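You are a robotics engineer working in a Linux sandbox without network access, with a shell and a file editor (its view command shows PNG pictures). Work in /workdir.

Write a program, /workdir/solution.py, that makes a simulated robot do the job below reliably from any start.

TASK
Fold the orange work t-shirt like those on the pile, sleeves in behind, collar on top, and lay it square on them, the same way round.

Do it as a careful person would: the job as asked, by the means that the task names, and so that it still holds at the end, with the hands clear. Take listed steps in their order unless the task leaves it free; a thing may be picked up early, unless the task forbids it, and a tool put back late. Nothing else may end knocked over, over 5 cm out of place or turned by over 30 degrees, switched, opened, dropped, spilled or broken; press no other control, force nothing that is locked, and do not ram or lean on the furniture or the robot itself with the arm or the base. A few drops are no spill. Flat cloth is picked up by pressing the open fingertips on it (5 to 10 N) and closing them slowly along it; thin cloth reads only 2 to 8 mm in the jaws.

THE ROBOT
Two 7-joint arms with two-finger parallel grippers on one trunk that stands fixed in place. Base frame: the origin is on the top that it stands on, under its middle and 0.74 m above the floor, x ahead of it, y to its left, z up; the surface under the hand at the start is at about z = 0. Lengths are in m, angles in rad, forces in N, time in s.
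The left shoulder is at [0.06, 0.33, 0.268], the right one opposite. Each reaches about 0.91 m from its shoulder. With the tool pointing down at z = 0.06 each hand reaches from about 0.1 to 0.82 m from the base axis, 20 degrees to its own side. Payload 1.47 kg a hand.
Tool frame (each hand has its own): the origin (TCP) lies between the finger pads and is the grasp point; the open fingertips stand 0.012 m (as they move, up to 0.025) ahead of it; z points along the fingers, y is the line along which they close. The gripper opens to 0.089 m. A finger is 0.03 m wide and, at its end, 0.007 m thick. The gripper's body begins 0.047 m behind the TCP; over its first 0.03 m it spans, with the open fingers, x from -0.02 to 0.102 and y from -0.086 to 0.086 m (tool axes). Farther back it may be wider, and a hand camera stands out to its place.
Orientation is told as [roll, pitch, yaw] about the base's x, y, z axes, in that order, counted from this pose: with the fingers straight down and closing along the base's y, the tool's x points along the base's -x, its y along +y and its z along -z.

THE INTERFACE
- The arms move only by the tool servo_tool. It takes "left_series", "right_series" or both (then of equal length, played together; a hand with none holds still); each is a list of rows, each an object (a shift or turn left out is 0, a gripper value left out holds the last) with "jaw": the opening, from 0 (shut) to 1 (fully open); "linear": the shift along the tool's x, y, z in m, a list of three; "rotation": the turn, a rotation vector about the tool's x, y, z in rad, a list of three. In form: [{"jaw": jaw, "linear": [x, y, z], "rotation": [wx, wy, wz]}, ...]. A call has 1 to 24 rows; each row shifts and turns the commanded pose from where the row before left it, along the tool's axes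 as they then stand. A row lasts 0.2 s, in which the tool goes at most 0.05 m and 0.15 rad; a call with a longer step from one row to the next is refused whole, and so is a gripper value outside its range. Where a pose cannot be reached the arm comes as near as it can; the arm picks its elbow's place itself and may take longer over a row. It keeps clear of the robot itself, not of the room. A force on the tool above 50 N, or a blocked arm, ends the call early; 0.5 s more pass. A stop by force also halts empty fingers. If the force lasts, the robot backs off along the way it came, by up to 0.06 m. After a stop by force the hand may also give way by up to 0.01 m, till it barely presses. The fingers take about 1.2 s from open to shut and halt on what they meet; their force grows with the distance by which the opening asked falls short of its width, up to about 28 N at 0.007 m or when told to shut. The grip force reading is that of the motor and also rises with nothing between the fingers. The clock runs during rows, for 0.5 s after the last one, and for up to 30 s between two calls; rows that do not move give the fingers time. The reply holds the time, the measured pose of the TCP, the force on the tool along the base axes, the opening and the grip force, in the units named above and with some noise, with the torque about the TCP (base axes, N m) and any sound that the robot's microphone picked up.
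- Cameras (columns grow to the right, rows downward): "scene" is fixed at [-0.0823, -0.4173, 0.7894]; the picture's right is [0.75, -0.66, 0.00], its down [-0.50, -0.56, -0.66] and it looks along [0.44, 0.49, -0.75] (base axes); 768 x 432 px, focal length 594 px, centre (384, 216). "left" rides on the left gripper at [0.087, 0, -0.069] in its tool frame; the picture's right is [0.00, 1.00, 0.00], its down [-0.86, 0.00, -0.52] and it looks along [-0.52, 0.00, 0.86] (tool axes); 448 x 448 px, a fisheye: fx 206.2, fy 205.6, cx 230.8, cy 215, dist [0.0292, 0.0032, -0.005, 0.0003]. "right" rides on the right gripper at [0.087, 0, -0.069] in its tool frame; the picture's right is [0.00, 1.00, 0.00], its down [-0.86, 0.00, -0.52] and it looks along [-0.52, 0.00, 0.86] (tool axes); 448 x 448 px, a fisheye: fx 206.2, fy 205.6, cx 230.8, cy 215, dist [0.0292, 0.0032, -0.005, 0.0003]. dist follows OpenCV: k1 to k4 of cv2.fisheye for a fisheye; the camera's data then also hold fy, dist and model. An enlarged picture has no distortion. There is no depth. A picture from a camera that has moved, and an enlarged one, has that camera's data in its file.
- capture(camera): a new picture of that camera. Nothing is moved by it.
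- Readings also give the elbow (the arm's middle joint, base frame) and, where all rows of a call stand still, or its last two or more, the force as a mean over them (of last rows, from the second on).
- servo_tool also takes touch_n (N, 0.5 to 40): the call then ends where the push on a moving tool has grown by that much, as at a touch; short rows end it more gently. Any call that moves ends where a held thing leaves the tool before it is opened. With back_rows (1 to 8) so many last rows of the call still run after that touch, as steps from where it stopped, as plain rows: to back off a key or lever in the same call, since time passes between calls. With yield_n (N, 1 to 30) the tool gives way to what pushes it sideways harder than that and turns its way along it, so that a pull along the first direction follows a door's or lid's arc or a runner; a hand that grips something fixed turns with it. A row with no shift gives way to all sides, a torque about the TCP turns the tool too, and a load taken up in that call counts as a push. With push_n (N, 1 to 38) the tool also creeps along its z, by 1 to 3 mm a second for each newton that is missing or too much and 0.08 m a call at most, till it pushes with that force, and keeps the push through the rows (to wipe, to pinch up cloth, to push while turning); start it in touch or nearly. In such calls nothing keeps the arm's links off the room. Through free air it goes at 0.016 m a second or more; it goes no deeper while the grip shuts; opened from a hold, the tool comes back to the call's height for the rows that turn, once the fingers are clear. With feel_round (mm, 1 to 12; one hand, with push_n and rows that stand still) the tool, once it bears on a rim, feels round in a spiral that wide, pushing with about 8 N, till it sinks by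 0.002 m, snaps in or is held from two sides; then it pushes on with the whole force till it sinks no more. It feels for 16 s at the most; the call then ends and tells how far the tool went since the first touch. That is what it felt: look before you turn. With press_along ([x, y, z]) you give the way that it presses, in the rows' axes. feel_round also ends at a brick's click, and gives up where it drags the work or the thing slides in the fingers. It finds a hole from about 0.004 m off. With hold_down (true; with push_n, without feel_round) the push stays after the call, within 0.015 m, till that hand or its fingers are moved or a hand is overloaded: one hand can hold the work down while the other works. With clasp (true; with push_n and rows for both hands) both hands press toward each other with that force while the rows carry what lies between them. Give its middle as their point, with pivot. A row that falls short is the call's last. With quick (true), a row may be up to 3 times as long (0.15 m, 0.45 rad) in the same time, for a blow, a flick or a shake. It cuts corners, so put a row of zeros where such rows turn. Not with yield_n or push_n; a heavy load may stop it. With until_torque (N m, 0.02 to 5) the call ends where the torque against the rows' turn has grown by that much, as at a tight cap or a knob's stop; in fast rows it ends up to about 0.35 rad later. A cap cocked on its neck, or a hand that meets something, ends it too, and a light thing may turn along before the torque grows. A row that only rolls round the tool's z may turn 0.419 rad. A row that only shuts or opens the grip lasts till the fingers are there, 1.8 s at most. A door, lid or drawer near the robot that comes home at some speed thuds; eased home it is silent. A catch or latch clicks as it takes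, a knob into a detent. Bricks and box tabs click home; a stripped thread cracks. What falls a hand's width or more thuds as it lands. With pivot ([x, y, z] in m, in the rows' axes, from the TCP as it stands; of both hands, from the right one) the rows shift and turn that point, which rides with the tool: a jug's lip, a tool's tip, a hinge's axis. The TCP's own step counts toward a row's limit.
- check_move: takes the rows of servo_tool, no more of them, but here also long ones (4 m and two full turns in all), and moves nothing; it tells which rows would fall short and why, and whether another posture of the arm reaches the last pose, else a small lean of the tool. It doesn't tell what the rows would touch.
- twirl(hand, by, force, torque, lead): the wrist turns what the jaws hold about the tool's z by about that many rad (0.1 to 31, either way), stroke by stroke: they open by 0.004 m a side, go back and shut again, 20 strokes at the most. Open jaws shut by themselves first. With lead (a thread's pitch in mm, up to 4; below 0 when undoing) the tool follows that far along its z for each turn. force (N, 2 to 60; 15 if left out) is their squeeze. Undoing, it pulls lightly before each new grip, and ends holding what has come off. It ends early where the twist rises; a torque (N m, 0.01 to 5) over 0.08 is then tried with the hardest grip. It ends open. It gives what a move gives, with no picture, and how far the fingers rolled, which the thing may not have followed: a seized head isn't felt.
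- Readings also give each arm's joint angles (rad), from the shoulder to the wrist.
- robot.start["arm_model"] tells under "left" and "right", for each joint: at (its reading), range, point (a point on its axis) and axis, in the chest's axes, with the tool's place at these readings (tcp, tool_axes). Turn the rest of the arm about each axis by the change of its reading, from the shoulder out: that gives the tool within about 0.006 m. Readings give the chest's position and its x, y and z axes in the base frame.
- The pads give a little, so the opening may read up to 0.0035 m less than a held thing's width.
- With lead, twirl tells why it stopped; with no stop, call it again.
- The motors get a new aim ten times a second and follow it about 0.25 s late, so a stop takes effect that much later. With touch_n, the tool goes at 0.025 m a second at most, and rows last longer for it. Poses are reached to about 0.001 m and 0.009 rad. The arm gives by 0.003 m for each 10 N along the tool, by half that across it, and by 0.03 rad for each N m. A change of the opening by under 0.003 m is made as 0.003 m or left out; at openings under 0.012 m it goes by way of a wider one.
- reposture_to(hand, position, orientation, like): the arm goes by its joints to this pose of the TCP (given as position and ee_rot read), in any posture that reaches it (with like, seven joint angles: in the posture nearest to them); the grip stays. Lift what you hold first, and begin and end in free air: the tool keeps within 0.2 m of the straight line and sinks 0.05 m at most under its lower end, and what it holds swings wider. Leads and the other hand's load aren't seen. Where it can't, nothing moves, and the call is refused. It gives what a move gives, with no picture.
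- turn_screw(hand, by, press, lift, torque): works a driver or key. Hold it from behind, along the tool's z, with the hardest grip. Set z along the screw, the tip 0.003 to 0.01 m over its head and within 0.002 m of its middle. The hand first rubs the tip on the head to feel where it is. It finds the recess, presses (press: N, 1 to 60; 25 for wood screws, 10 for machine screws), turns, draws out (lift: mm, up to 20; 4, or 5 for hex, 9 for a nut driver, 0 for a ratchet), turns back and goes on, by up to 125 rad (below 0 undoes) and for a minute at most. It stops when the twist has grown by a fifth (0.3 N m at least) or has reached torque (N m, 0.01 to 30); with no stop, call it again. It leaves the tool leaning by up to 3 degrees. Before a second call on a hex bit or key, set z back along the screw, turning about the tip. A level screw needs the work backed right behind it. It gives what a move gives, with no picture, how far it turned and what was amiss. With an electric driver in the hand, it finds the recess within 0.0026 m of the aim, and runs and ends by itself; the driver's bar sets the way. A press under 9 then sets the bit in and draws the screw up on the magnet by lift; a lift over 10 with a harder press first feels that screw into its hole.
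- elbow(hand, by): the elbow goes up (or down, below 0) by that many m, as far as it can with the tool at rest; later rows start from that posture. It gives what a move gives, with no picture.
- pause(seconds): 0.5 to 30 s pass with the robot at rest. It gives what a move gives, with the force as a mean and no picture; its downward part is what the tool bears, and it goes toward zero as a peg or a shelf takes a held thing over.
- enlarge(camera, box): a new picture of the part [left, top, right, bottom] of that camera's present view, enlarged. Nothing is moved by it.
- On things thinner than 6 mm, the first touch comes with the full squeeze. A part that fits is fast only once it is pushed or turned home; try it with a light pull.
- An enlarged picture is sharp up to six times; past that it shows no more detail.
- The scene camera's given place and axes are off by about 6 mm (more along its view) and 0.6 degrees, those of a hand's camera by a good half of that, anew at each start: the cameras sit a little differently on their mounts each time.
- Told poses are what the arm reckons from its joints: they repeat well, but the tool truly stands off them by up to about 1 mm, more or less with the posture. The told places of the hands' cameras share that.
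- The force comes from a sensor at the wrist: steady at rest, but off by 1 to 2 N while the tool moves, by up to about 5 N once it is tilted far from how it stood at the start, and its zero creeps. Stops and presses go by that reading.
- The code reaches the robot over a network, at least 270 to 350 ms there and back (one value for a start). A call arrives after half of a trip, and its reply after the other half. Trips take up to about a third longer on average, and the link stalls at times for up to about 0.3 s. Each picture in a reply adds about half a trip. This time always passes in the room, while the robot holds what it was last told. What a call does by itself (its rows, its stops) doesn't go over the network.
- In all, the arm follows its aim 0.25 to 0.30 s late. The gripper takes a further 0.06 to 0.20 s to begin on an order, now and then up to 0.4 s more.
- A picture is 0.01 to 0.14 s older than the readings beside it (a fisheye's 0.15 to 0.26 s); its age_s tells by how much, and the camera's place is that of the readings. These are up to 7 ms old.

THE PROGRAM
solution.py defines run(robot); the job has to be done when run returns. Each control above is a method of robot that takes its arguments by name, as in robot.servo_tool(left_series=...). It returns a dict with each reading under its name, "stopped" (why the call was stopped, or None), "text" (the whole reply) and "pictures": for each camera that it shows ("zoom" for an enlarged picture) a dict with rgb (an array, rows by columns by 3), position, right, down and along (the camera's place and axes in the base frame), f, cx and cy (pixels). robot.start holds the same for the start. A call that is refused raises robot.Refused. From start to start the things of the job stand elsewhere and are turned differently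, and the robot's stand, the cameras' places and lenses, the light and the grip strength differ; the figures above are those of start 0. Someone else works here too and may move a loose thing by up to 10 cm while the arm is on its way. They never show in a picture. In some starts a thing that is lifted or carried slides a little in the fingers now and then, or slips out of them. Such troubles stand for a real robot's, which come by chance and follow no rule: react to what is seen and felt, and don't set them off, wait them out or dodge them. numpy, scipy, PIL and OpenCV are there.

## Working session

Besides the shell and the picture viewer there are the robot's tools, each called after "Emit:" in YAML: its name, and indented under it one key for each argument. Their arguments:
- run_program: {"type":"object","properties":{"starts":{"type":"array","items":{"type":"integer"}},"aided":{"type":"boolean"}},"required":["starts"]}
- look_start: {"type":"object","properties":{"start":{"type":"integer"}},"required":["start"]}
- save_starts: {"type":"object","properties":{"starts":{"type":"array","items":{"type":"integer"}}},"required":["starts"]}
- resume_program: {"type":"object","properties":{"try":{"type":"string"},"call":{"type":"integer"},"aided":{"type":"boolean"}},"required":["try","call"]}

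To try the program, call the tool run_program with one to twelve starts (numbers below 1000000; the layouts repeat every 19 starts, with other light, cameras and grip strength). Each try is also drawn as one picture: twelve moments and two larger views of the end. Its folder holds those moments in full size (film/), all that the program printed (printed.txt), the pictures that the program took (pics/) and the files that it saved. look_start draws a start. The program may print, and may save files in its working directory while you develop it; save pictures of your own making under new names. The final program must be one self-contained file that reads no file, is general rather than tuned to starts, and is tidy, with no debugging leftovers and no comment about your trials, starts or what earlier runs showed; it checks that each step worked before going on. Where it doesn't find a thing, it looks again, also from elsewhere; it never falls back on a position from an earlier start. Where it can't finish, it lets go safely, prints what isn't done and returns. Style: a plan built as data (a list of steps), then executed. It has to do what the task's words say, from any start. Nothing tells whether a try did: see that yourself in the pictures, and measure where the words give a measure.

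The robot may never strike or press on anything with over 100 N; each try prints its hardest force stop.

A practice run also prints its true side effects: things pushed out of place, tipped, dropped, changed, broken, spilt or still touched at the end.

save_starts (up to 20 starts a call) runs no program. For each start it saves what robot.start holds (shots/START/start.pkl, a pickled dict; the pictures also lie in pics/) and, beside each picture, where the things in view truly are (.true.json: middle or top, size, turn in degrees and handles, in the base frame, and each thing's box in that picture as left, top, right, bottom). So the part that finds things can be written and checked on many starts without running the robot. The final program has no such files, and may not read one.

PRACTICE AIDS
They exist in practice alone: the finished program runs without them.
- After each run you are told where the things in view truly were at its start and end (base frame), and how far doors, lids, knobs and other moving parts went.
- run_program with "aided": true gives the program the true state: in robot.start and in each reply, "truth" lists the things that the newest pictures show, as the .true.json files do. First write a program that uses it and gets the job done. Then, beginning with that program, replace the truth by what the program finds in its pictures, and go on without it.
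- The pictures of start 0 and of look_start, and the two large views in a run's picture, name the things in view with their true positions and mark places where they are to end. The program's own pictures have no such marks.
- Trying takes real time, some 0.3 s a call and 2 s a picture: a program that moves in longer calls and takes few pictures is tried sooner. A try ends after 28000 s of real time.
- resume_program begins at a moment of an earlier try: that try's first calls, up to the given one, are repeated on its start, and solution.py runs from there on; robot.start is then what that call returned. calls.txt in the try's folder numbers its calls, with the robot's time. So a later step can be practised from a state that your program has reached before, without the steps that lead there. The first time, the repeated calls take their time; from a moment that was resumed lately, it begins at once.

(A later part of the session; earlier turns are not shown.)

View /workdir/tmp/g0.jpg

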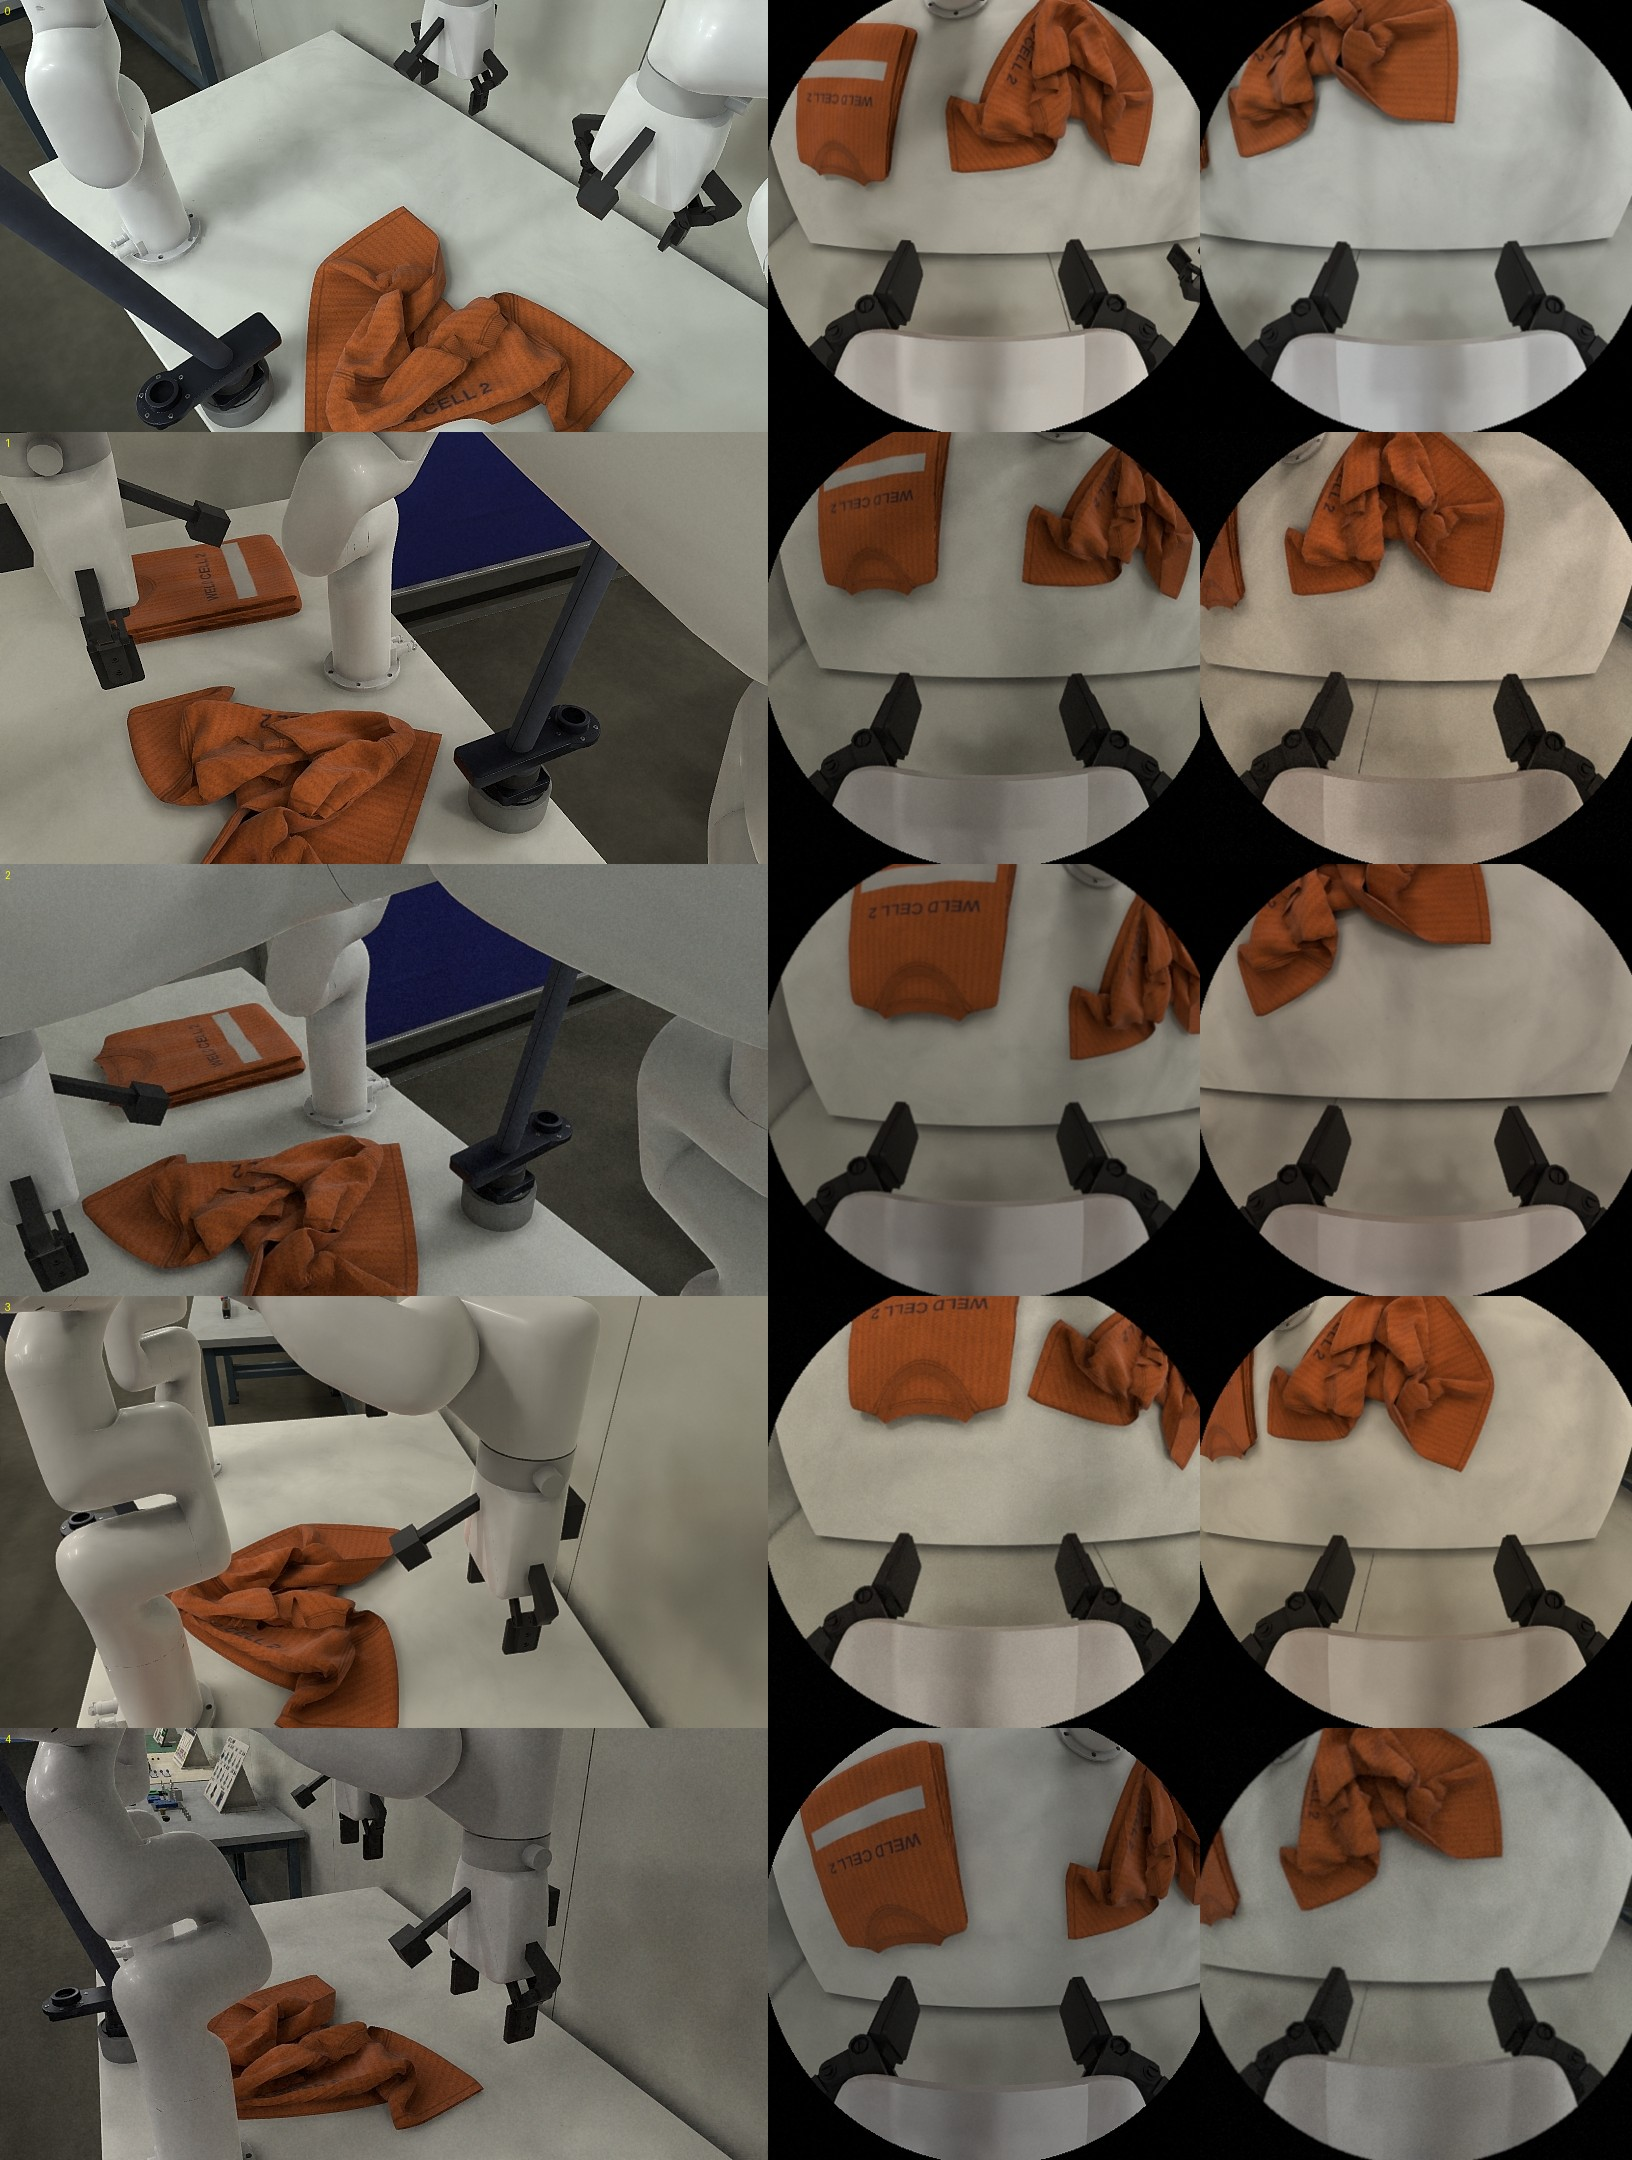

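View /workdir/tmp/g1.jpg

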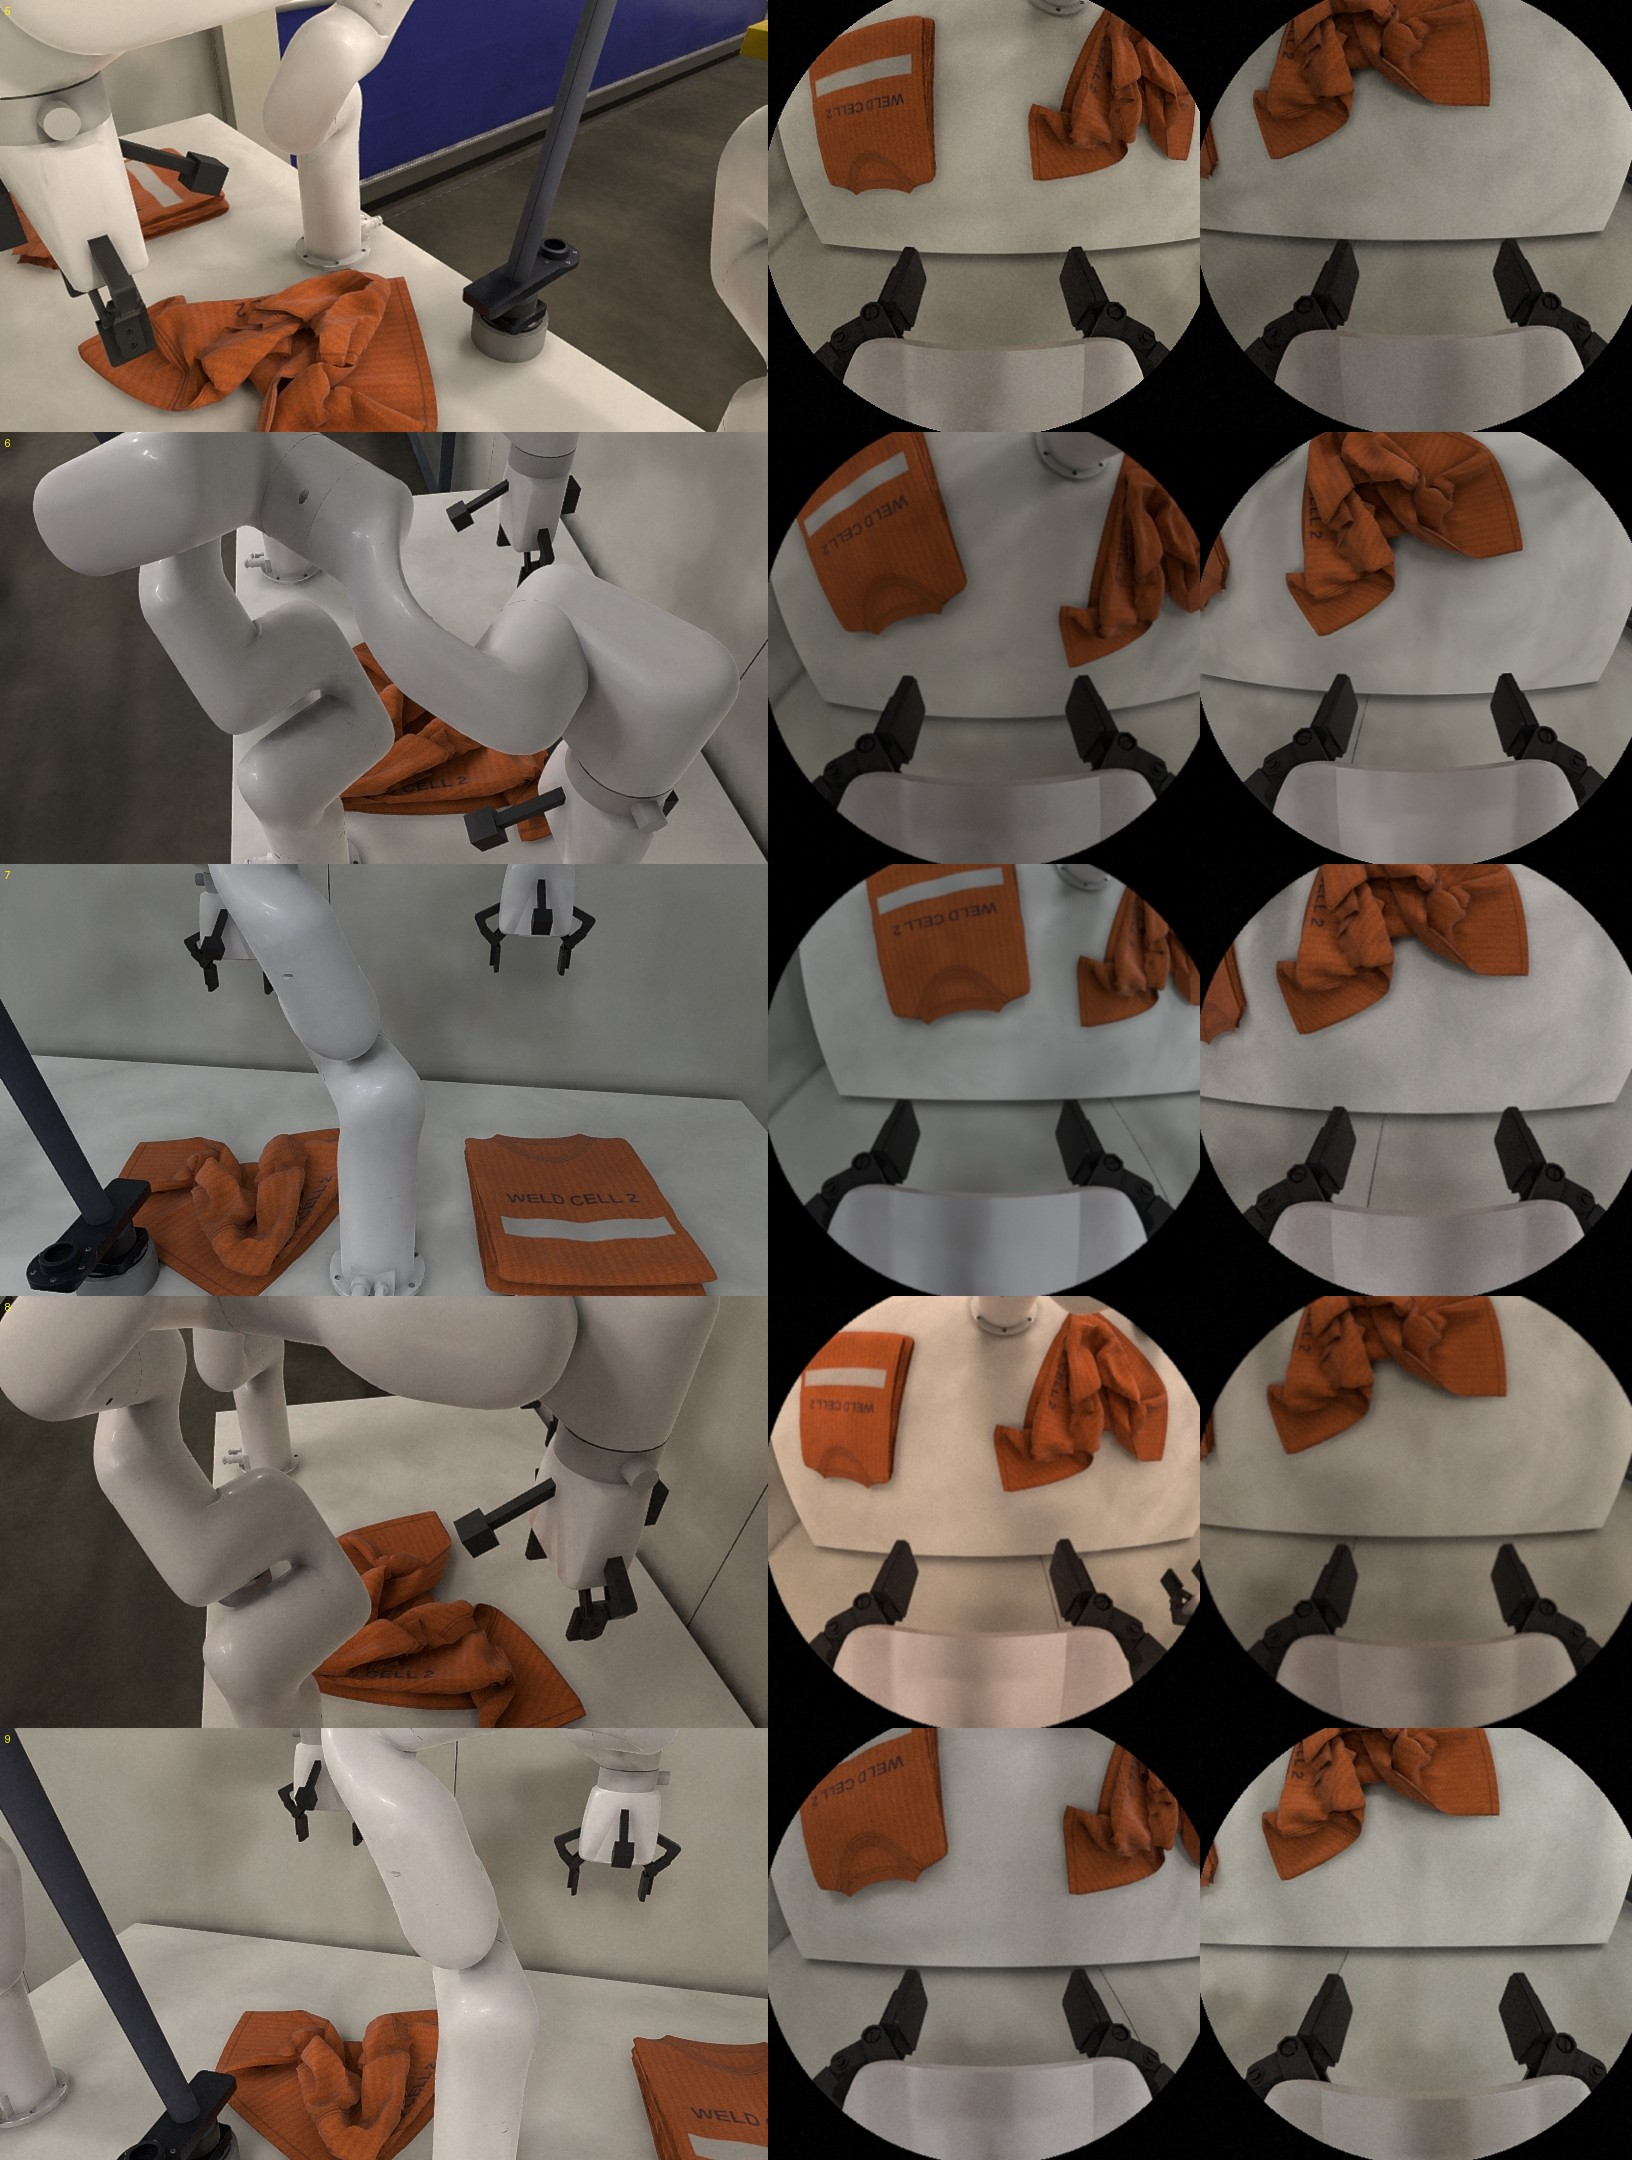

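```bash
mkdir -p /workdir/dev; cd /workdir; cat > dev/vis.py <<'EOF'
import numpy as np, cv2, json, pickle
def project(pic, P):
    d = P - np.asarray(pic['position'])
    x, y, z = d @ np.asarray(pic['right']), d @ np.asarray(pic['down']), d @ np.asarray(pic['along'])
    fy = pic.get('fy', pic['f'])
    if pic.get('model') == 'fisheye':
        r = np.hypot(x, y) + 1e-12
        t = np.arctan2(r, z); k = pic['dist']
        td = t * (1 + k[0]*t**2 + k[1]*t**4 + k[2]*t**6 + k[3]*t**8)
        u, v = pic['cx'] + pic['f']*td*x/r, pic['cy'] + fy*td*y/r
        ok = t < 1.25
    else:
        zz = np.maximum(z, 1e-6)
        u, v = pic['cx'] + pic['f']*x/zz, pic['cy'] + fy*y/zz
        ok = z > 0
    return u, v, ok
def ortho(pic, z=0.0, x0=-0.2, x1=0.9, y0=-1.1, y1=0.8, res=0.002):
    xs = np.arange(x1, x0, -res); ys = np.arange(y1, y0, -res)
    X, Y = np.meshgrid(xs, ys, indexing='ij')
    u, v, ok = project(pic, np.stack([X, Y, np.full_like(X, z)], -1))
    u[~ok] = -10
    return cv2.remap(pic['rgb'], u.astype('f4'), v.astype('f4'), cv2.INTER_CUBIC)
def grid(im, x1=0.9, y1=0.8, res=0.002, step=0.1):
    im = im.copy(); h, w = im.shape[:2]
    for x in np.arange(-1, 1.5, step):
        r = int(round((x1-x)/res))
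        if 0 <= r < h:
            cv2.putText(im, '%.1f'%x, (0, r), 0, 0.4, (255,255,0), 1)
            for y in np.arange(-1.5, 1.5, step):
                c = int(round((y1-y)/res)); cv2.drawMarker(im, (c, r), (0,255,255), 0, 5)
    for y in np.arange(-1.5, 1.5, step):
        cv2.putText(im, '%.1f'%y, (int(round((y1-y)/res))-10, 12), 0, 0.4, (255,255,0), 1)
    return im
def load(png):
    p = json.load(open(png[:-4]+'.json')); p['rgb'] = cv2.imread(png)[..., ::-1].copy(); return p
def save(name, im): cv2.imwrite(name, im[..., ::-1] if im.ndim == 3 else im)
EOF
cat > tmp/a.py <<'EOF'
import sys; sys.path.insert(0,'dev')
from vis import *
rows=[]
for i in (0,4,8):
    s=pickle.load(open(f'shots/{i}/start.pkl','rb'))
    rows.append(np.hstack([grid(ortho(s['pictures'][c],y0=-1.2,y1=0.9),y1=0.9) for c in ('left','right')]))
save('tmp/o.jpg',np.vstack(rows))
for i in range(19):
    s=pickle.load(open(f'shots/{i}/start.pkl','rb'))
    print(i,s['left_position'],s['right_position'],s['left_joint angles'],s['right_joint angles'],s['chest position'], s['pictures']['scene']['position'])
EOF
python3 tmp/a.py
```

```text
0 [0.4596, 0.0546, 0.259] [0.3751, -0.2703, 0.3276] [0.508, 0.033, 0.096, 1.913, -0.003, 1.196, -2.536] [1.26, -0.81, -0.709, 2.22, -0.49, 1.592, -2.426] [-0.0, 0.0, 0.268] [-0.0823 -0.4173  0.7894]
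1 [0.3844, -0.0742, 0.335] [0.4036, -0.4508, 0.3299] [0.843, 0.14, 0.056, 1.566, -0.009, 1.438, -2.241] [-1.101, -0.492, 0.593, 2.122, 0.269, 1.442, 2.541] [0.0001, 0.0, 0.268] [0.3464 0.3779 0.6211]
2 [0.5029, 0.0, 0.2581] [0.3795, -0.5162, 0.2963] [0.316, 0.279, 0.377, 1.621, -0.108, 1.26, -2.429] [-1.121, -0.428, 0.492, 2.208, 0.204, 1.321, 2.424] [-0.0002, 0.0, 0.2682] [0.4675 0.4077 0.5925]
3 [0.3868, -0.0626, 0.321] [0.4321, -0.4861, 0.2832] [0.845, 0.106, 0.035, 1.646, -0.003, 1.388, -2.262] [-1.257, -0.358, 0.747, 2.138, 0.25, 1.279, 2.525] [-0.0, -0.0002, 0.268] [ 0.2309 -0.8661  0.6736]
4 [0.3883, -0.0506, 0.3134] [0.3451, -0.4936, 0.2683] [0.791, 0.079, 0.072, 1.703, -0.005, 1.36, -2.279] [-1.007, -0.559, 0.398, 2.395, 0.216, 1.278, 2.412] [-0.0001, 0.0001, 0.268] [ 0.0374 -0.9068  0.5682]
5 [0.4617, -0.0299, 0.2851] [0.3902, -0.4487, 0.3172] [0.684, 0.209, 0.052, 1.618, -0.012, 1.314, -2.403] [-1.056, -0.531, 0.55, 2.196, 0.271, 1.415, 2.529] [-0.0001, -0.0001, 0.2679] [0.5214 0.3753 0.5781]
6 [0.3883, -0.0503, 0.284] [0.3111, -0.4589, 0.2719] [0.784, 0.082, 0.079, 1.782, -0.007, 1.278, -2.278] [-0.96, -0.745, 0.367, 2.498, 0.251, 1.36, 2.403] [-0.0001, 0.0, 0.2679] [ 0.1004 -0.664   0.8099]
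7 [0.3876, -0.0544, 0.2783] [0.3815, -0.5151, 0.3339] [0.782, 0.093, 0.087, 1.785, -0.009, 1.264, -2.272] [-1.126, -0.424, 0.482, 2.096, 0.194, 1.428, 2.433] [-0.0001, 0.0001, 0.268] [-0.5179 -0.4114  0.5748]
8 [0.4618, -0.0321, 0.2946] [0.3371, -0.3652, 0.342] [0.62, 0.216, 0.131, 1.583, -0.03, 1.344, -2.388] [-0.929, -0.82, 0.497, 2.281, 0.358, 1.613, 2.585] [-0.0, -0.0, 0.268] [ 0.1043 -0.6854  0.7436]
9 [0.4623, -0.0211, 0.3065] [0.4361, -0.4697, 0.2634] [0.538, 0.192, 0.202, 1.583, -0.04, 1.37, -2.396] [-1.306, -0.391, 0.831, 2.189, 0.302, 1.237, 2.529] [0.0, 0.0002, 0.268] [-0.4552 -0.3647  0.5989]
10 [0.3886, -0.0452, 0.2943] [0.3571, -0.5322, 0.3315] [0.761, 0.066, 0.094, 1.772, -0.007, 1.302, -2.286] [-0.958, -0.428, 0.288, 2.14, 0.119, 1.412, 2.428] [-0.0001, 0.0001, 0.2678] [ 0.0311 -0.9459  0.5698]
11 [0.4629, -0.0047, 0.3168] [0.3292, -0.5122, 0.3094] [0.436, 0.161, 0.284, 1.597, -0.045, 1.391, -2.416] [-0.956, -0.553, 0.279, 2.293, 0.147, 1.386, 2.398] [-0.0, 0.0, 0.2681] [-0.3998 -0.3686  0.6624]
12 [0.3852, -0.0747, 0.3051] [0.2771, -0.4173, 0.2723] [0.805, 0.136, 0.098, 1.656, -0.016, 1.349, -2.238] [-0.885, -0.946, 0.342, 2.594, 0.278, 1.471, 2.433] [0.0001, -0.0001, 0.2679] [0.5276 0.3081 0.5911]
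13 [0.4622, -0.0221, 0.2845] [0.441, -0.4648, 0.2589] [0.442, 0.201, 0.311, 1.641, -0.063, 1.309, -2.379] [-1.292, -0.372, 0.84, 2.19, 0.293, 1.22, 2.553] [0.0002, -0.0001, 0.2681] [0.2091 0.2198 0.8178]
14 [0.4554, -0.0819, 0.2645] [0.4046, -0.48, 0.3269] [0.716, 0.33, 0.11, 1.513, -0.037, 1.3, -2.313] [-1.143, -0.436, 0.588, 2.1, 0.239, 1.417, 2.503] [0.0, -0.0, 0.2678] [ 0.1804 -0.855   0.6868]
15 [0.3898, -0.0326, 0.2994] [0.3597, -0.4031, 0.3299] [0.75, 0.037, 0.084, 1.792, -0.003, 1.312, -2.307] [-0.899, -0.675, 0.461, 2.265, 0.284, 1.501, 2.594] [-0.0001, 0.0002, 0.268] [0.3845 0.3441 0.6409]
16 [0.3906, -0.0294, 0.309] [0.3908, -0.5282, 0.3549] [0.747, 0.03, 0.08, 1.775, -0.002, 1.339, -2.313] [-1.03, -0.342, 0.4, 1.991, 0.131, 1.468, 2.478] [0.0, 0.0, 0.2679] [-0.6886 -0.5628  0.8684]
17 [0.4624, -0.0245, 0.3447] [0.4017, -0.4991, 0.3372] [0.552, 0.213, 0.201, 1.445, -0.044, 1.487, -2.391] [-1.185, -0.41, 0.583, 2.054, 0.223, 1.438, 2.47] [-0.0001, -0.0, 0.2679] [ 0.1269 -0.8938  0.6622]
18 [0.462, -0.0211, 0.2541] [0.357, -0.5409, 0.3566] [0.435, 0.208, 0.312, 1.719, -0.068, 1.225, -2.377] [-1.005, -0.405, 0.305, 2.049, 0.119, 1.48, 2.407] [-0.0001, 0.0001, 0.2678] [ 0.5188 -0.7021  0.8363]
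```

View /workdir/tmp/o.jpg

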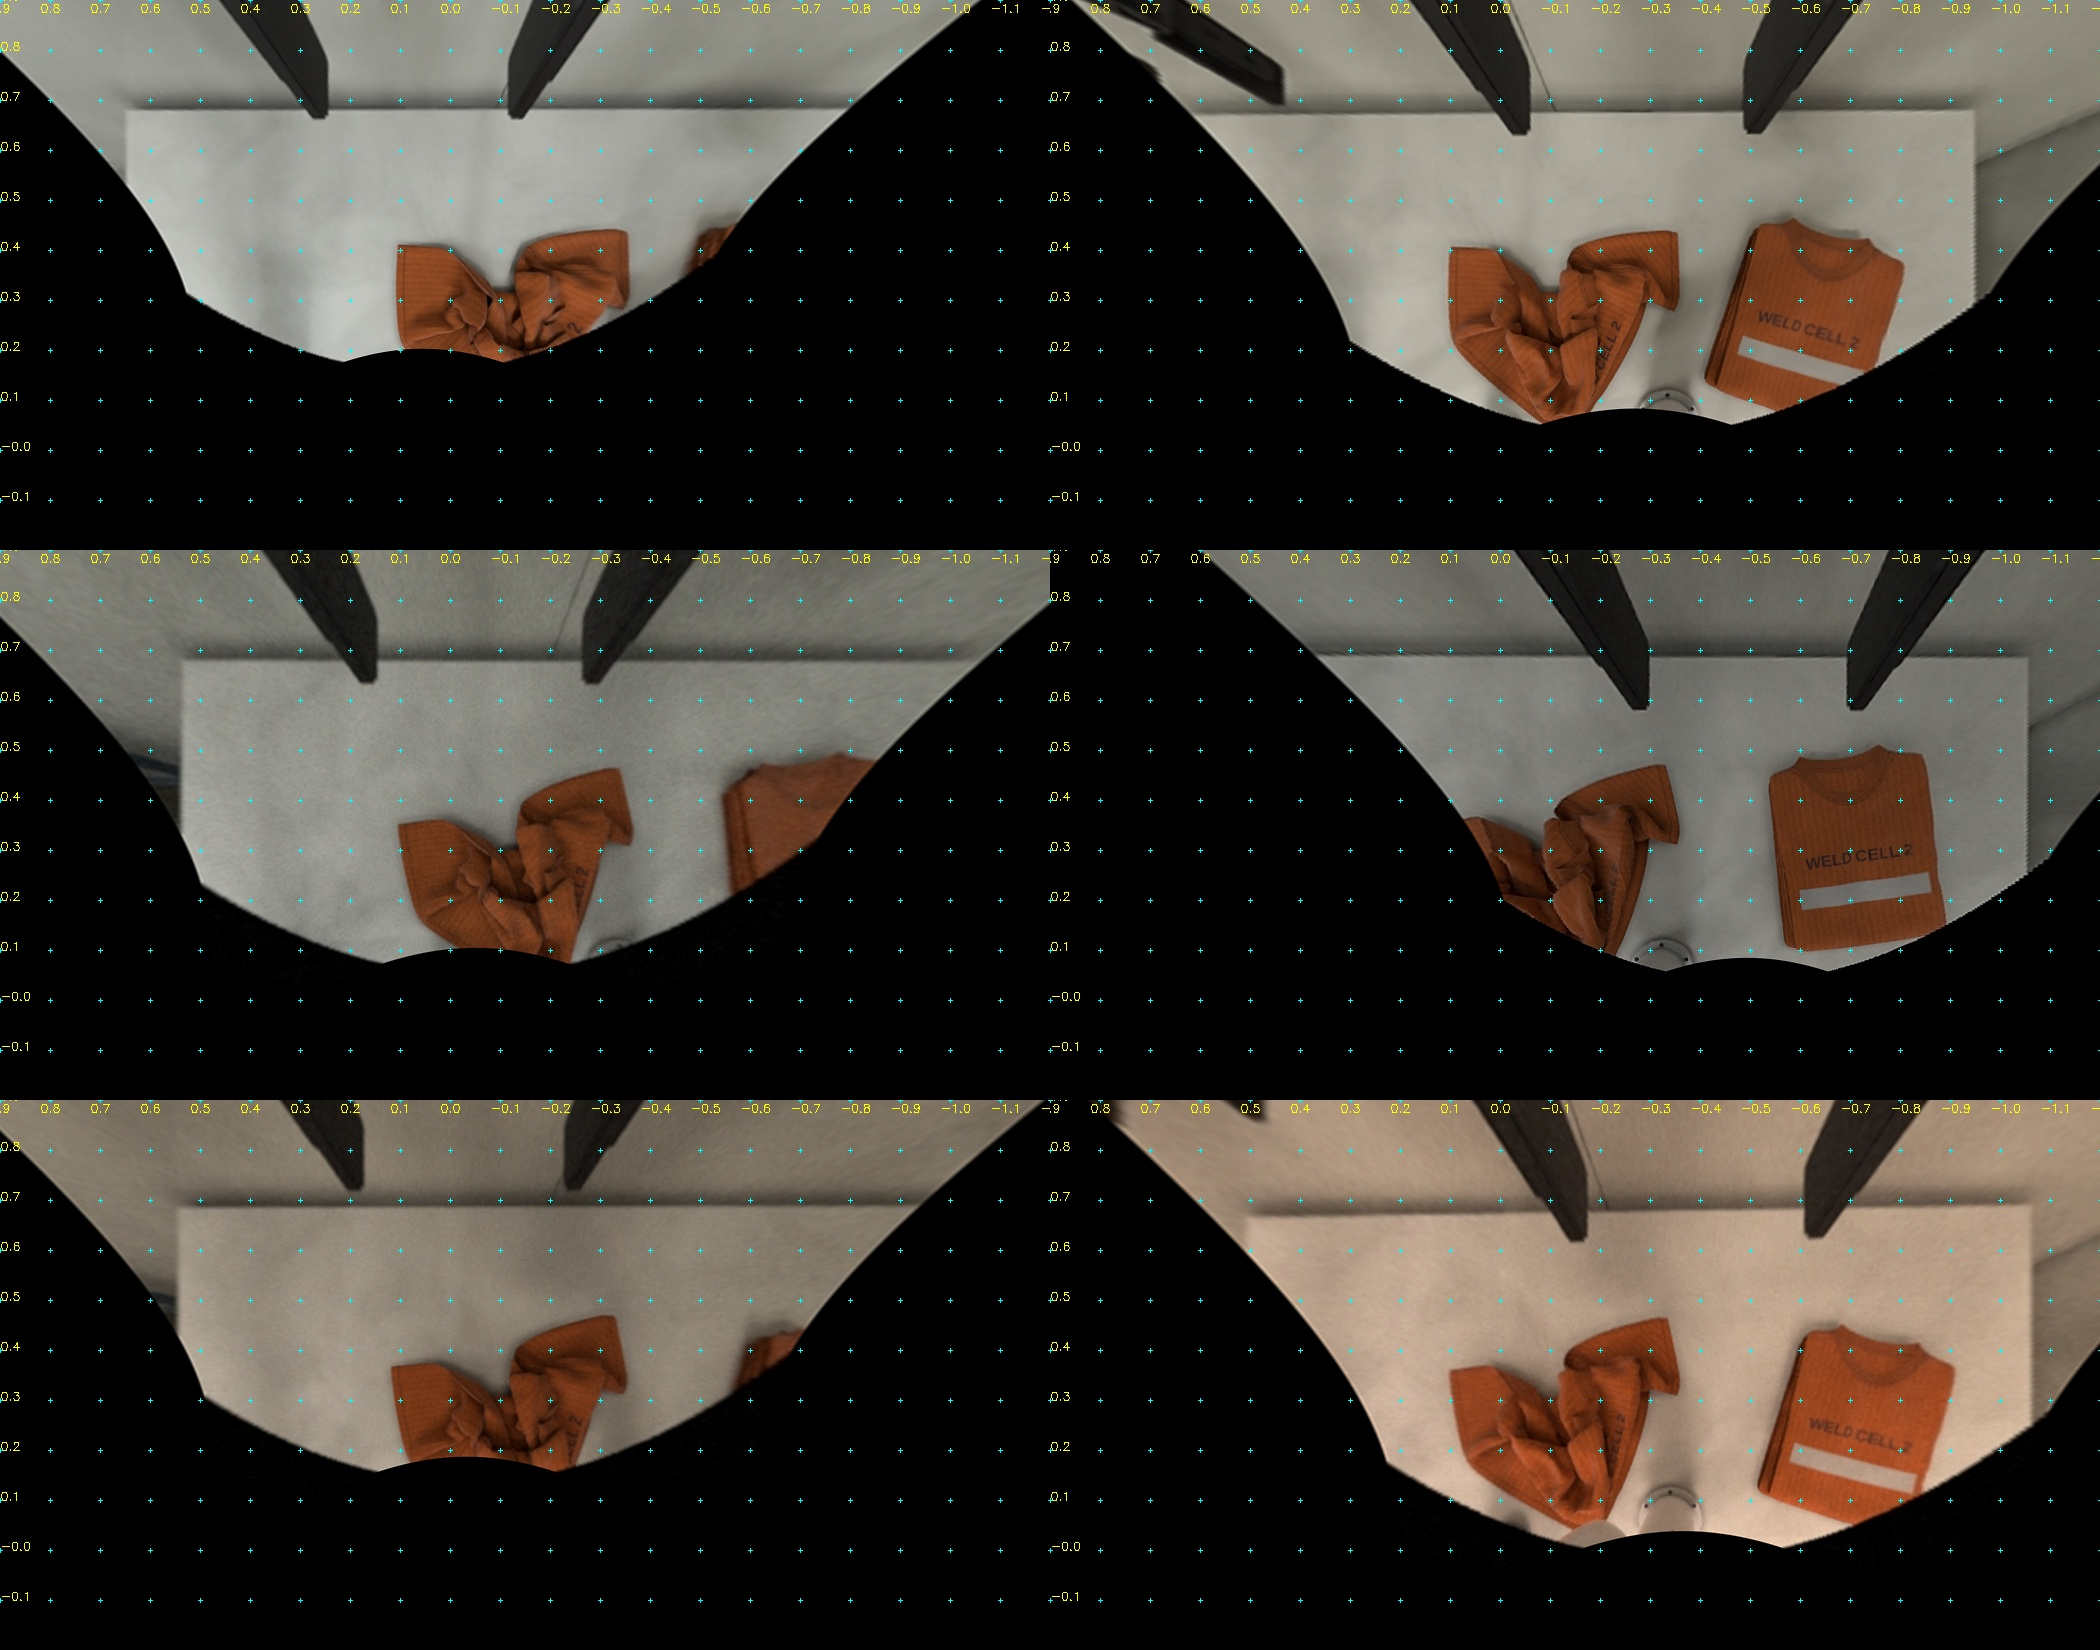

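```bash
cd /workdir; cat > dev/lib0.py <<'EOF'
import time, pickle
import numpy as np, cv2
from scipy.spatial.transform import Rotation as Rot

DOWN = np.diag([-1.0, 1.0, -1.0])
HANDS = ("left", "right")

def rot(roll=0.0, pitch=0.0, yaw=0.0):
    return Rot.from_euler("xyz", [roll, pitch, yaw]).as_matrix() @ DOWN

class Arms:
    def __init__(self, robot):
        self.robot = robot
        self.last = robot.start
        self.jaw = {h: min(1.0, robot.start[h + "_width"] / 0.0887) for h in HANDS}
    def pos(self, h): return np.array(self.last[h + "_position"], float)
    def ori(self, h): return rot(*self.last[h + "_ee_rot"])
    def show(self, tag=""):
        r = self.last
        print(tag, "t=%.1f" % r["time"], r["stopped"])
        for h in HANDS:
            print("   ", h, r[h + "_position"], r[h + "_ee_rot"], "F", r[h + "_force"], "w", r[h + "_width"], r[h + "_grip_force"], "q", r[h + "_joint angles"])
    def rows(self, h, poses, p=None, R=None):
        p = self.pos(h) if p is None else p
        R = self.ori(h) if R is None else R
        out = []
        for q, Q, jaw in poses:
            row = {"linear": [float(v) for v in R.T @ (q - p)], "rotation": [float(v) for v in Rot.from_matrix(R.T @ Q).as_rotvec()]}
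            if jaw is not None: row["jaw"] = float(jaw)
            out.append(row); p, R = q, Q
        return out
    def plan(self, ways, step=0.04, turn=0.13):
        """ways: hand -> list of (position, orientation or None, jaw or None), equally long"""
        cur = {h: (self.pos(h), self.ori(h)) for h in ways}
        out = {h: [] for h in ways}
        for k in range(len(next(iter(ways.values())))):
            seg, n = {}, 1
            for h in ways:
                w = tuple(ways[h][k]) + (None, None)
                p, R = cur[h]
                q = p if w[0] is None else np.array(w[0], float)
                Q = R if w[1] is None else w[1]
                v = Rot.from_matrix(R.T @ Q).as_rotvec()
                seg[h] = (p, R, q, v, w[2]); cur[h] = (q, Q)
                n = max(n, int(np.ceil(np.linalg.norm(q - p) / step - 1e-6)), int(np.ceil(np.linalg.norm(v) / turn - 1e-6)))
            for h, (p, R, q, v, jaw) in seg.items():
                for i in range(1, n + 1):
                    out[h].append((p + (q - p) * i / n, R @ Rot.from_rotvec(v * i / n).as_matrix(), jaw))
        return out
    def play(self, poses, **kw):
        n = len(next(iter(poses.values())))
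        calls = -(-n // 24); size = -(-n // calls)
        rows = {h: self.rows(h, poses[h]) for h in poses}
        for a in range(0, n, size):
            self.last = self.robot.servo_tool(**{h + "_series": rows[h][a:a + size] for h in rows}, **kw)
            if self.last["stopped"]:
                print("STOPPED", self.last["stopped"])
                break
        return self.last
    def go(self, step=0.04, turn=0.13, opts={}, **ways):
        ways = {h: w if isinstance(w, list) else [w] for h, w in ways.items()}
        return self.play(self.plan(ways, step, turn), **opts)
EOF
cat > dev/e1.py <<'EOF'
def run(robot):
    A = Arms(robot)
    t=time.time()
    r = A.go(left=((0.25, 0.12, 0.48), rot(0, 0.45, 0)), right=((0.25, -0.45, 0.48), rot(0, 0.45, 0)))
    print(time.time()-t, r["text"], r.keys(), r["pictures"].keys()); t=time.time()
    for c in ("left","right","scene"):
        r = robot.capture(camera=c); print(time.time()-t, r["text"], r.keys(), r["pictures"].keys()); t=time.time()
    r = A.go(left=((0.25, 0.35, 0.48), rot(0, 0.45, 0)), right=((0.22, -0.14, 0.45), rot(0, 0.45, 0)))
    A.show()
    r = robot.capture(camera="right")
    r = robot.enlarge(camera="right", box=[130,60,330,260]); print(time.time()-t, r["text"], {k:(v if k!='rgb' else v.shape) for k,v in r["pictures"]["zoom"].items()}); t=time.time()
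    r = robot.enlarge(camera="right", box=[60,20,400,260]); print(time.time()-t, r["text"], {k:(v if k!='rgb' else v.shape) for k,v in r["pictures"]["zoom"].items()}); t=time.time()
    r = robot.check_move(left_series=[{"linear":[0,0,-0.5]}]); print(r["text"], r.keys())
    r = robot.pause(seconds=5); print(time.time()-t, r["text"]); t=time.time()
EOF
cat dev/lib0.py dev/e1.py > solution.py
```

```text
(no output)
```

Emit:
run_program:
  starts: [0]
  aided: true

```text
start 0: the program ran to its end; ended at 14 s after 10 calls; force stops 0; side effects: none; picture: runs/003_start0/film.png
truly, at the start (base frame, m): orange work t-shirt middle [0.244, -0.136, 0.017], its own corners (two of the hem, then the upper outer ends) [[0.412, 0.103, 0.002], [0.017, -0.131, 0.002], [0.442, -0.325, 0.002], [0.253, -0.057, 0.07]], the middle of its top edge [0.286, -0.182, 0.04], 35% lying open
truly, at the end (base frame, m): orange work t-shirt middle [0.244, -0.136, 0.017], its own corners (two of the hem, then the upper outer ends) [[0.412, 0.103, 0.002], [0.017, -0.131, 0.002], [0.442, -0.325, 0.002], [0.253, -0.057, 0.07]], the middle of its top edge [0.286, -0.182, 0.04], 35% lying open
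es', 'right_elbow', "left joints allow a turn about the tool's z of", "right joints allow a turn about the tool's z of", 'chest position', 'chest axes', 'truth', 'pictures']) dict_keys([])
2.3991894721984863 taken dict_keys(['stopped', 'text', 'taken', 'truth', 'pictures']) dict_keys(['left'])
1.665788173675537 taken dict_keys(['stopped', 'text', 'taken', 'truth', 'pictures']) dict_keys(['right'])
1.430217981338501 taken dict_keys(['stopped', 'text', 'taken', 'truth', 'pictures']) dict_keys(['scene'])
 t=6.4 None
    left [0.2487, 0.3499, 0.4798] [-0.001, 0.454, 0.002] F [-0.3, 0.1, 0.0] w 0.0887 0.0 q [0.538, -0.475, -0.377, 1.681, -0.091, 2.351, -2.951]
    right [0.2188, -0.1403, 0.4496] [-0.005, 0.452, 0.002] F [0.3, -0.1, 0.1] w 0.0887 0.0 q [1.236, -0.464, -0.436, 1.799, 0.168, 2.065, -2.217]
6.185417652130127 1.67 times; it has an f, cx and cy of its own {'position': array([ 0.1703, -0.1409,  0.549 ]), 'right': array([-3.9e-03,  1.0e+00, -7.0e-04]), 'down': array([0.9958, 0.004 , 0.091 ]), 'along': array([ 9.100e-02, -4.000e-04, -9.958e-01]), 'f': 344.4, 'cx': 226.0, 'cy': 356.9, 'age_s': 0.251, 'rgb': (448, 448, 3)}
1.3958237171173096 0.51 times; it has an f, cx and cy of its own {'position': array([ 0.1703, -0.141 ,  0.5491]), 'right': array([-3.9e-03,  1.0e+00, -6.0e-04]), 'down': array([0.9958, 0.004 , 0.0912]), 'along': array([ 9.120e-02, -3.000e-04, -9.958e-01]), 'f': 104.4, 'cx': 223.8, 'cy': 223.8, 'age_s': 0.226, 'rgb': (448, 448, 3)}
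left hand would fall short: row 1 (row 1: the arm is stretched; short by 0.378 m and 0.0 rad; no clear posture reaches the last pose from here) dict_keys(['stopped', 'text', 'left hand would fall short', 'truth', 'pictures'])
5.395004034042358 time: 14.1
left_position: [0.2487, 0.3494, 0.4796]
left_ee_rot: [0.002, 0.456, 0.002]
left_force: [-0.4, -0.4, 0.2]
left_mean force: [-0.35, -0.32, -0.02]
left_wrist_torque: [0.04, -0.06, -0.02]
left_width: 0.0887
left_grip_force: 0.0
left_joint angles: [0.538, -0.475, -0.375, 1.682, -0.091, 2.349, -2.95]
left_elbow: [-0.008, 0.3932, 0.551]
right_position: [0.2191, -0.1408, 0.4493]
right_ee_rot: [-0.002, 0.452, 0.003]
right_force: [0.1, 0.0, -0.1]
right_mean force: [0.13, 0.06, -0.02]
right_wrist_torque: [0.01, 0.03, 0.0]
right_width: 0.0887
right_grip_force: 0.1
right_joint angles: [1.236, -0.466, -0.438, 1.801, 0.168, 2.063, -2.218]
right_elbow: [0.0521, -0.4218, 0.5509]
chest position: [-0.0, 0.0, 0.268]
chest axes: [[1.0, 0.0, 0.0], [0.0, 1.0, 0.0], [0.0, 0.0, 1.0]]
```

```bash
cd /workdir; ls -R runs/003_start0; cat runs/003_start0/calls.txt | cut -c1-300; head -c 2500 runs/003_start0/printed.txt
```

```text
runs/003_start0:
calls.txt
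film
film.png
pics
printed.txt
solution.py

runs/003_start0/film:
00_0s.png
01_0s.png
02_4s.png
03_4s.png
04_4s.png
05_4s.png
06_14s.png
07_14s.png
08_14s.png
09_14s.png
10_14s.png
11_14s.png

runs/003_start0/pics:
000_left.json
000_left.png
000_right.json
000_right.png
000_scene.json
000_scene.png
002_left.json
002_left.png
003_right.json
003_right.png
004_scene.json
004_scene.png
006_right.json
006_right.png
007_zoom.json
007_zoom.png
008_zoom.json
008_zoom.png
1 2.4 s servo_tool
2 2.7 s capture
3 3.2 s capture
4 3.7 s capture
5 6.4 s servo_tool
6 6.7 s capture
7 7.2 s enlarge
8 7.7 s enlarge
9 8.2 s check_move
10 14.1 s pause
2.2349023818969727 time: 2.4
left_position: [0.2502, 0.1202, 0.4806]
left_ee_rot: [-0.002, 0.445, -0.002]
left_force: [-0.4, 0.1, -0.3]
left_wrist_torque: [-0.02, -0.02, 0.01]
left_width: 0.0887
left_grip_force: 0.0
left_joint angles: [0.504, -0.243, 0.059, 1.552, 0.304, 2.194, -2.45]
left_elbow: [0.0417, 0.3371, 0.5649]
right_position: [0.2494, -0.4499, 0.4801]
right_ee_rot: [0.002, 0.445, -0.004]
right_force: [-0.1, -0.4, -0.1]
right_wrist_torque: [0.06, 0.0, -0.03]
right_width: 0.0887
right_grip_force: 0.0
right_joint angles: [1.25, -0.812, -0.759, 1.566, -0.394, 2.545, -2.67]
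right_elbow: [0.0353, -0.5181, 0.497]
left joints allow a turn about the tool's z of: [0.698, -6.283]
right joints allow a turn about the tool's z of: [6.283, -0.873]
chest position: [-0.0, 0.0, 0.268]
chest axes: [[1.0, 0.0, 0.0], [0.0, 1.0, 0.0], [0.0, 0.0, 1.0]] dict_keys(['stopped', 'text', 'time', 'left_position', 'left_ee_rot', 'left_force', 'left_wrist_torque', 'left_width', 'left_grip_force', 'left_joint angles', 'left_elbow', 'right_position', 'right_ee_rot', 'right_force', 'right_wrist_torque', 'right_width', 'right_grip_force', 'right_joint angles', 'right_elbow', "left joints allow a turn about the tool's z of", "right joints allow a turn about the tool's z of", 'chest position', 'chest axes', 'truth', 'pictures']) dict_keys([])
2.3991894721984863 taken dict_keys(['stopped', 'text', 'taken', 'truth', 'pictures']) dict_keys(['left'])
1.665788173675537 taken dict_keys(['stopped', 'text', 'taken', 'truth', 'pictures']) dict_keys(['right'])
1.430217981338501 taken dict_keys(['stopped', 'text', 'taken', 'truth', 'pictures']) dict_keys(['scene'])
 t=6.4 None
    left [0.2487, 0.3499, 0.4798] [-0.001, 0.454, 0.002] F [-0.3, 0.1, 0.0] w 0.0887 0.0 q [0.538, -0.475, -0.377, 1.681, -0.091, 2.351, -2.951]
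    right [0.2188, -0.1403, 0.4496] [-0.005, 0.452, 0.002] F [0.3, -0.1, 0.1] w 0.0887 0.0 q [1.236, -0.464, -0.436, 1.799, 0.168, 2.065, -2.217]
6.185417652130127 1.67 times; it has an f, cx and cy of its own {'position': array([ 0.1703, -0.1409,  0.549 ]), 'right': array([-3.9e-03,  1.0e+00, -7.0e-04]), 'down': array([0.9958, 0.004 , 0.091 ]), 'along': array([ 9.100e-02, -4.000e-04, -9.958e-01]), 'f': 344.4, 'cx': 226.0, 'cy': 356.9, 'age_s': 0.251, 'rgb': (448, 448, 3)}
1.3958237171173096 0.51 times; it has an f, cx and cy of its own {'position': array([ 0.1703, -0.141 ,  0.5491]), 'right': array([-3.9e-03,  1.0e+00, -6.0e-04]), 'down': array([0.9958, 0.004 , 0.0912]), 'along
```

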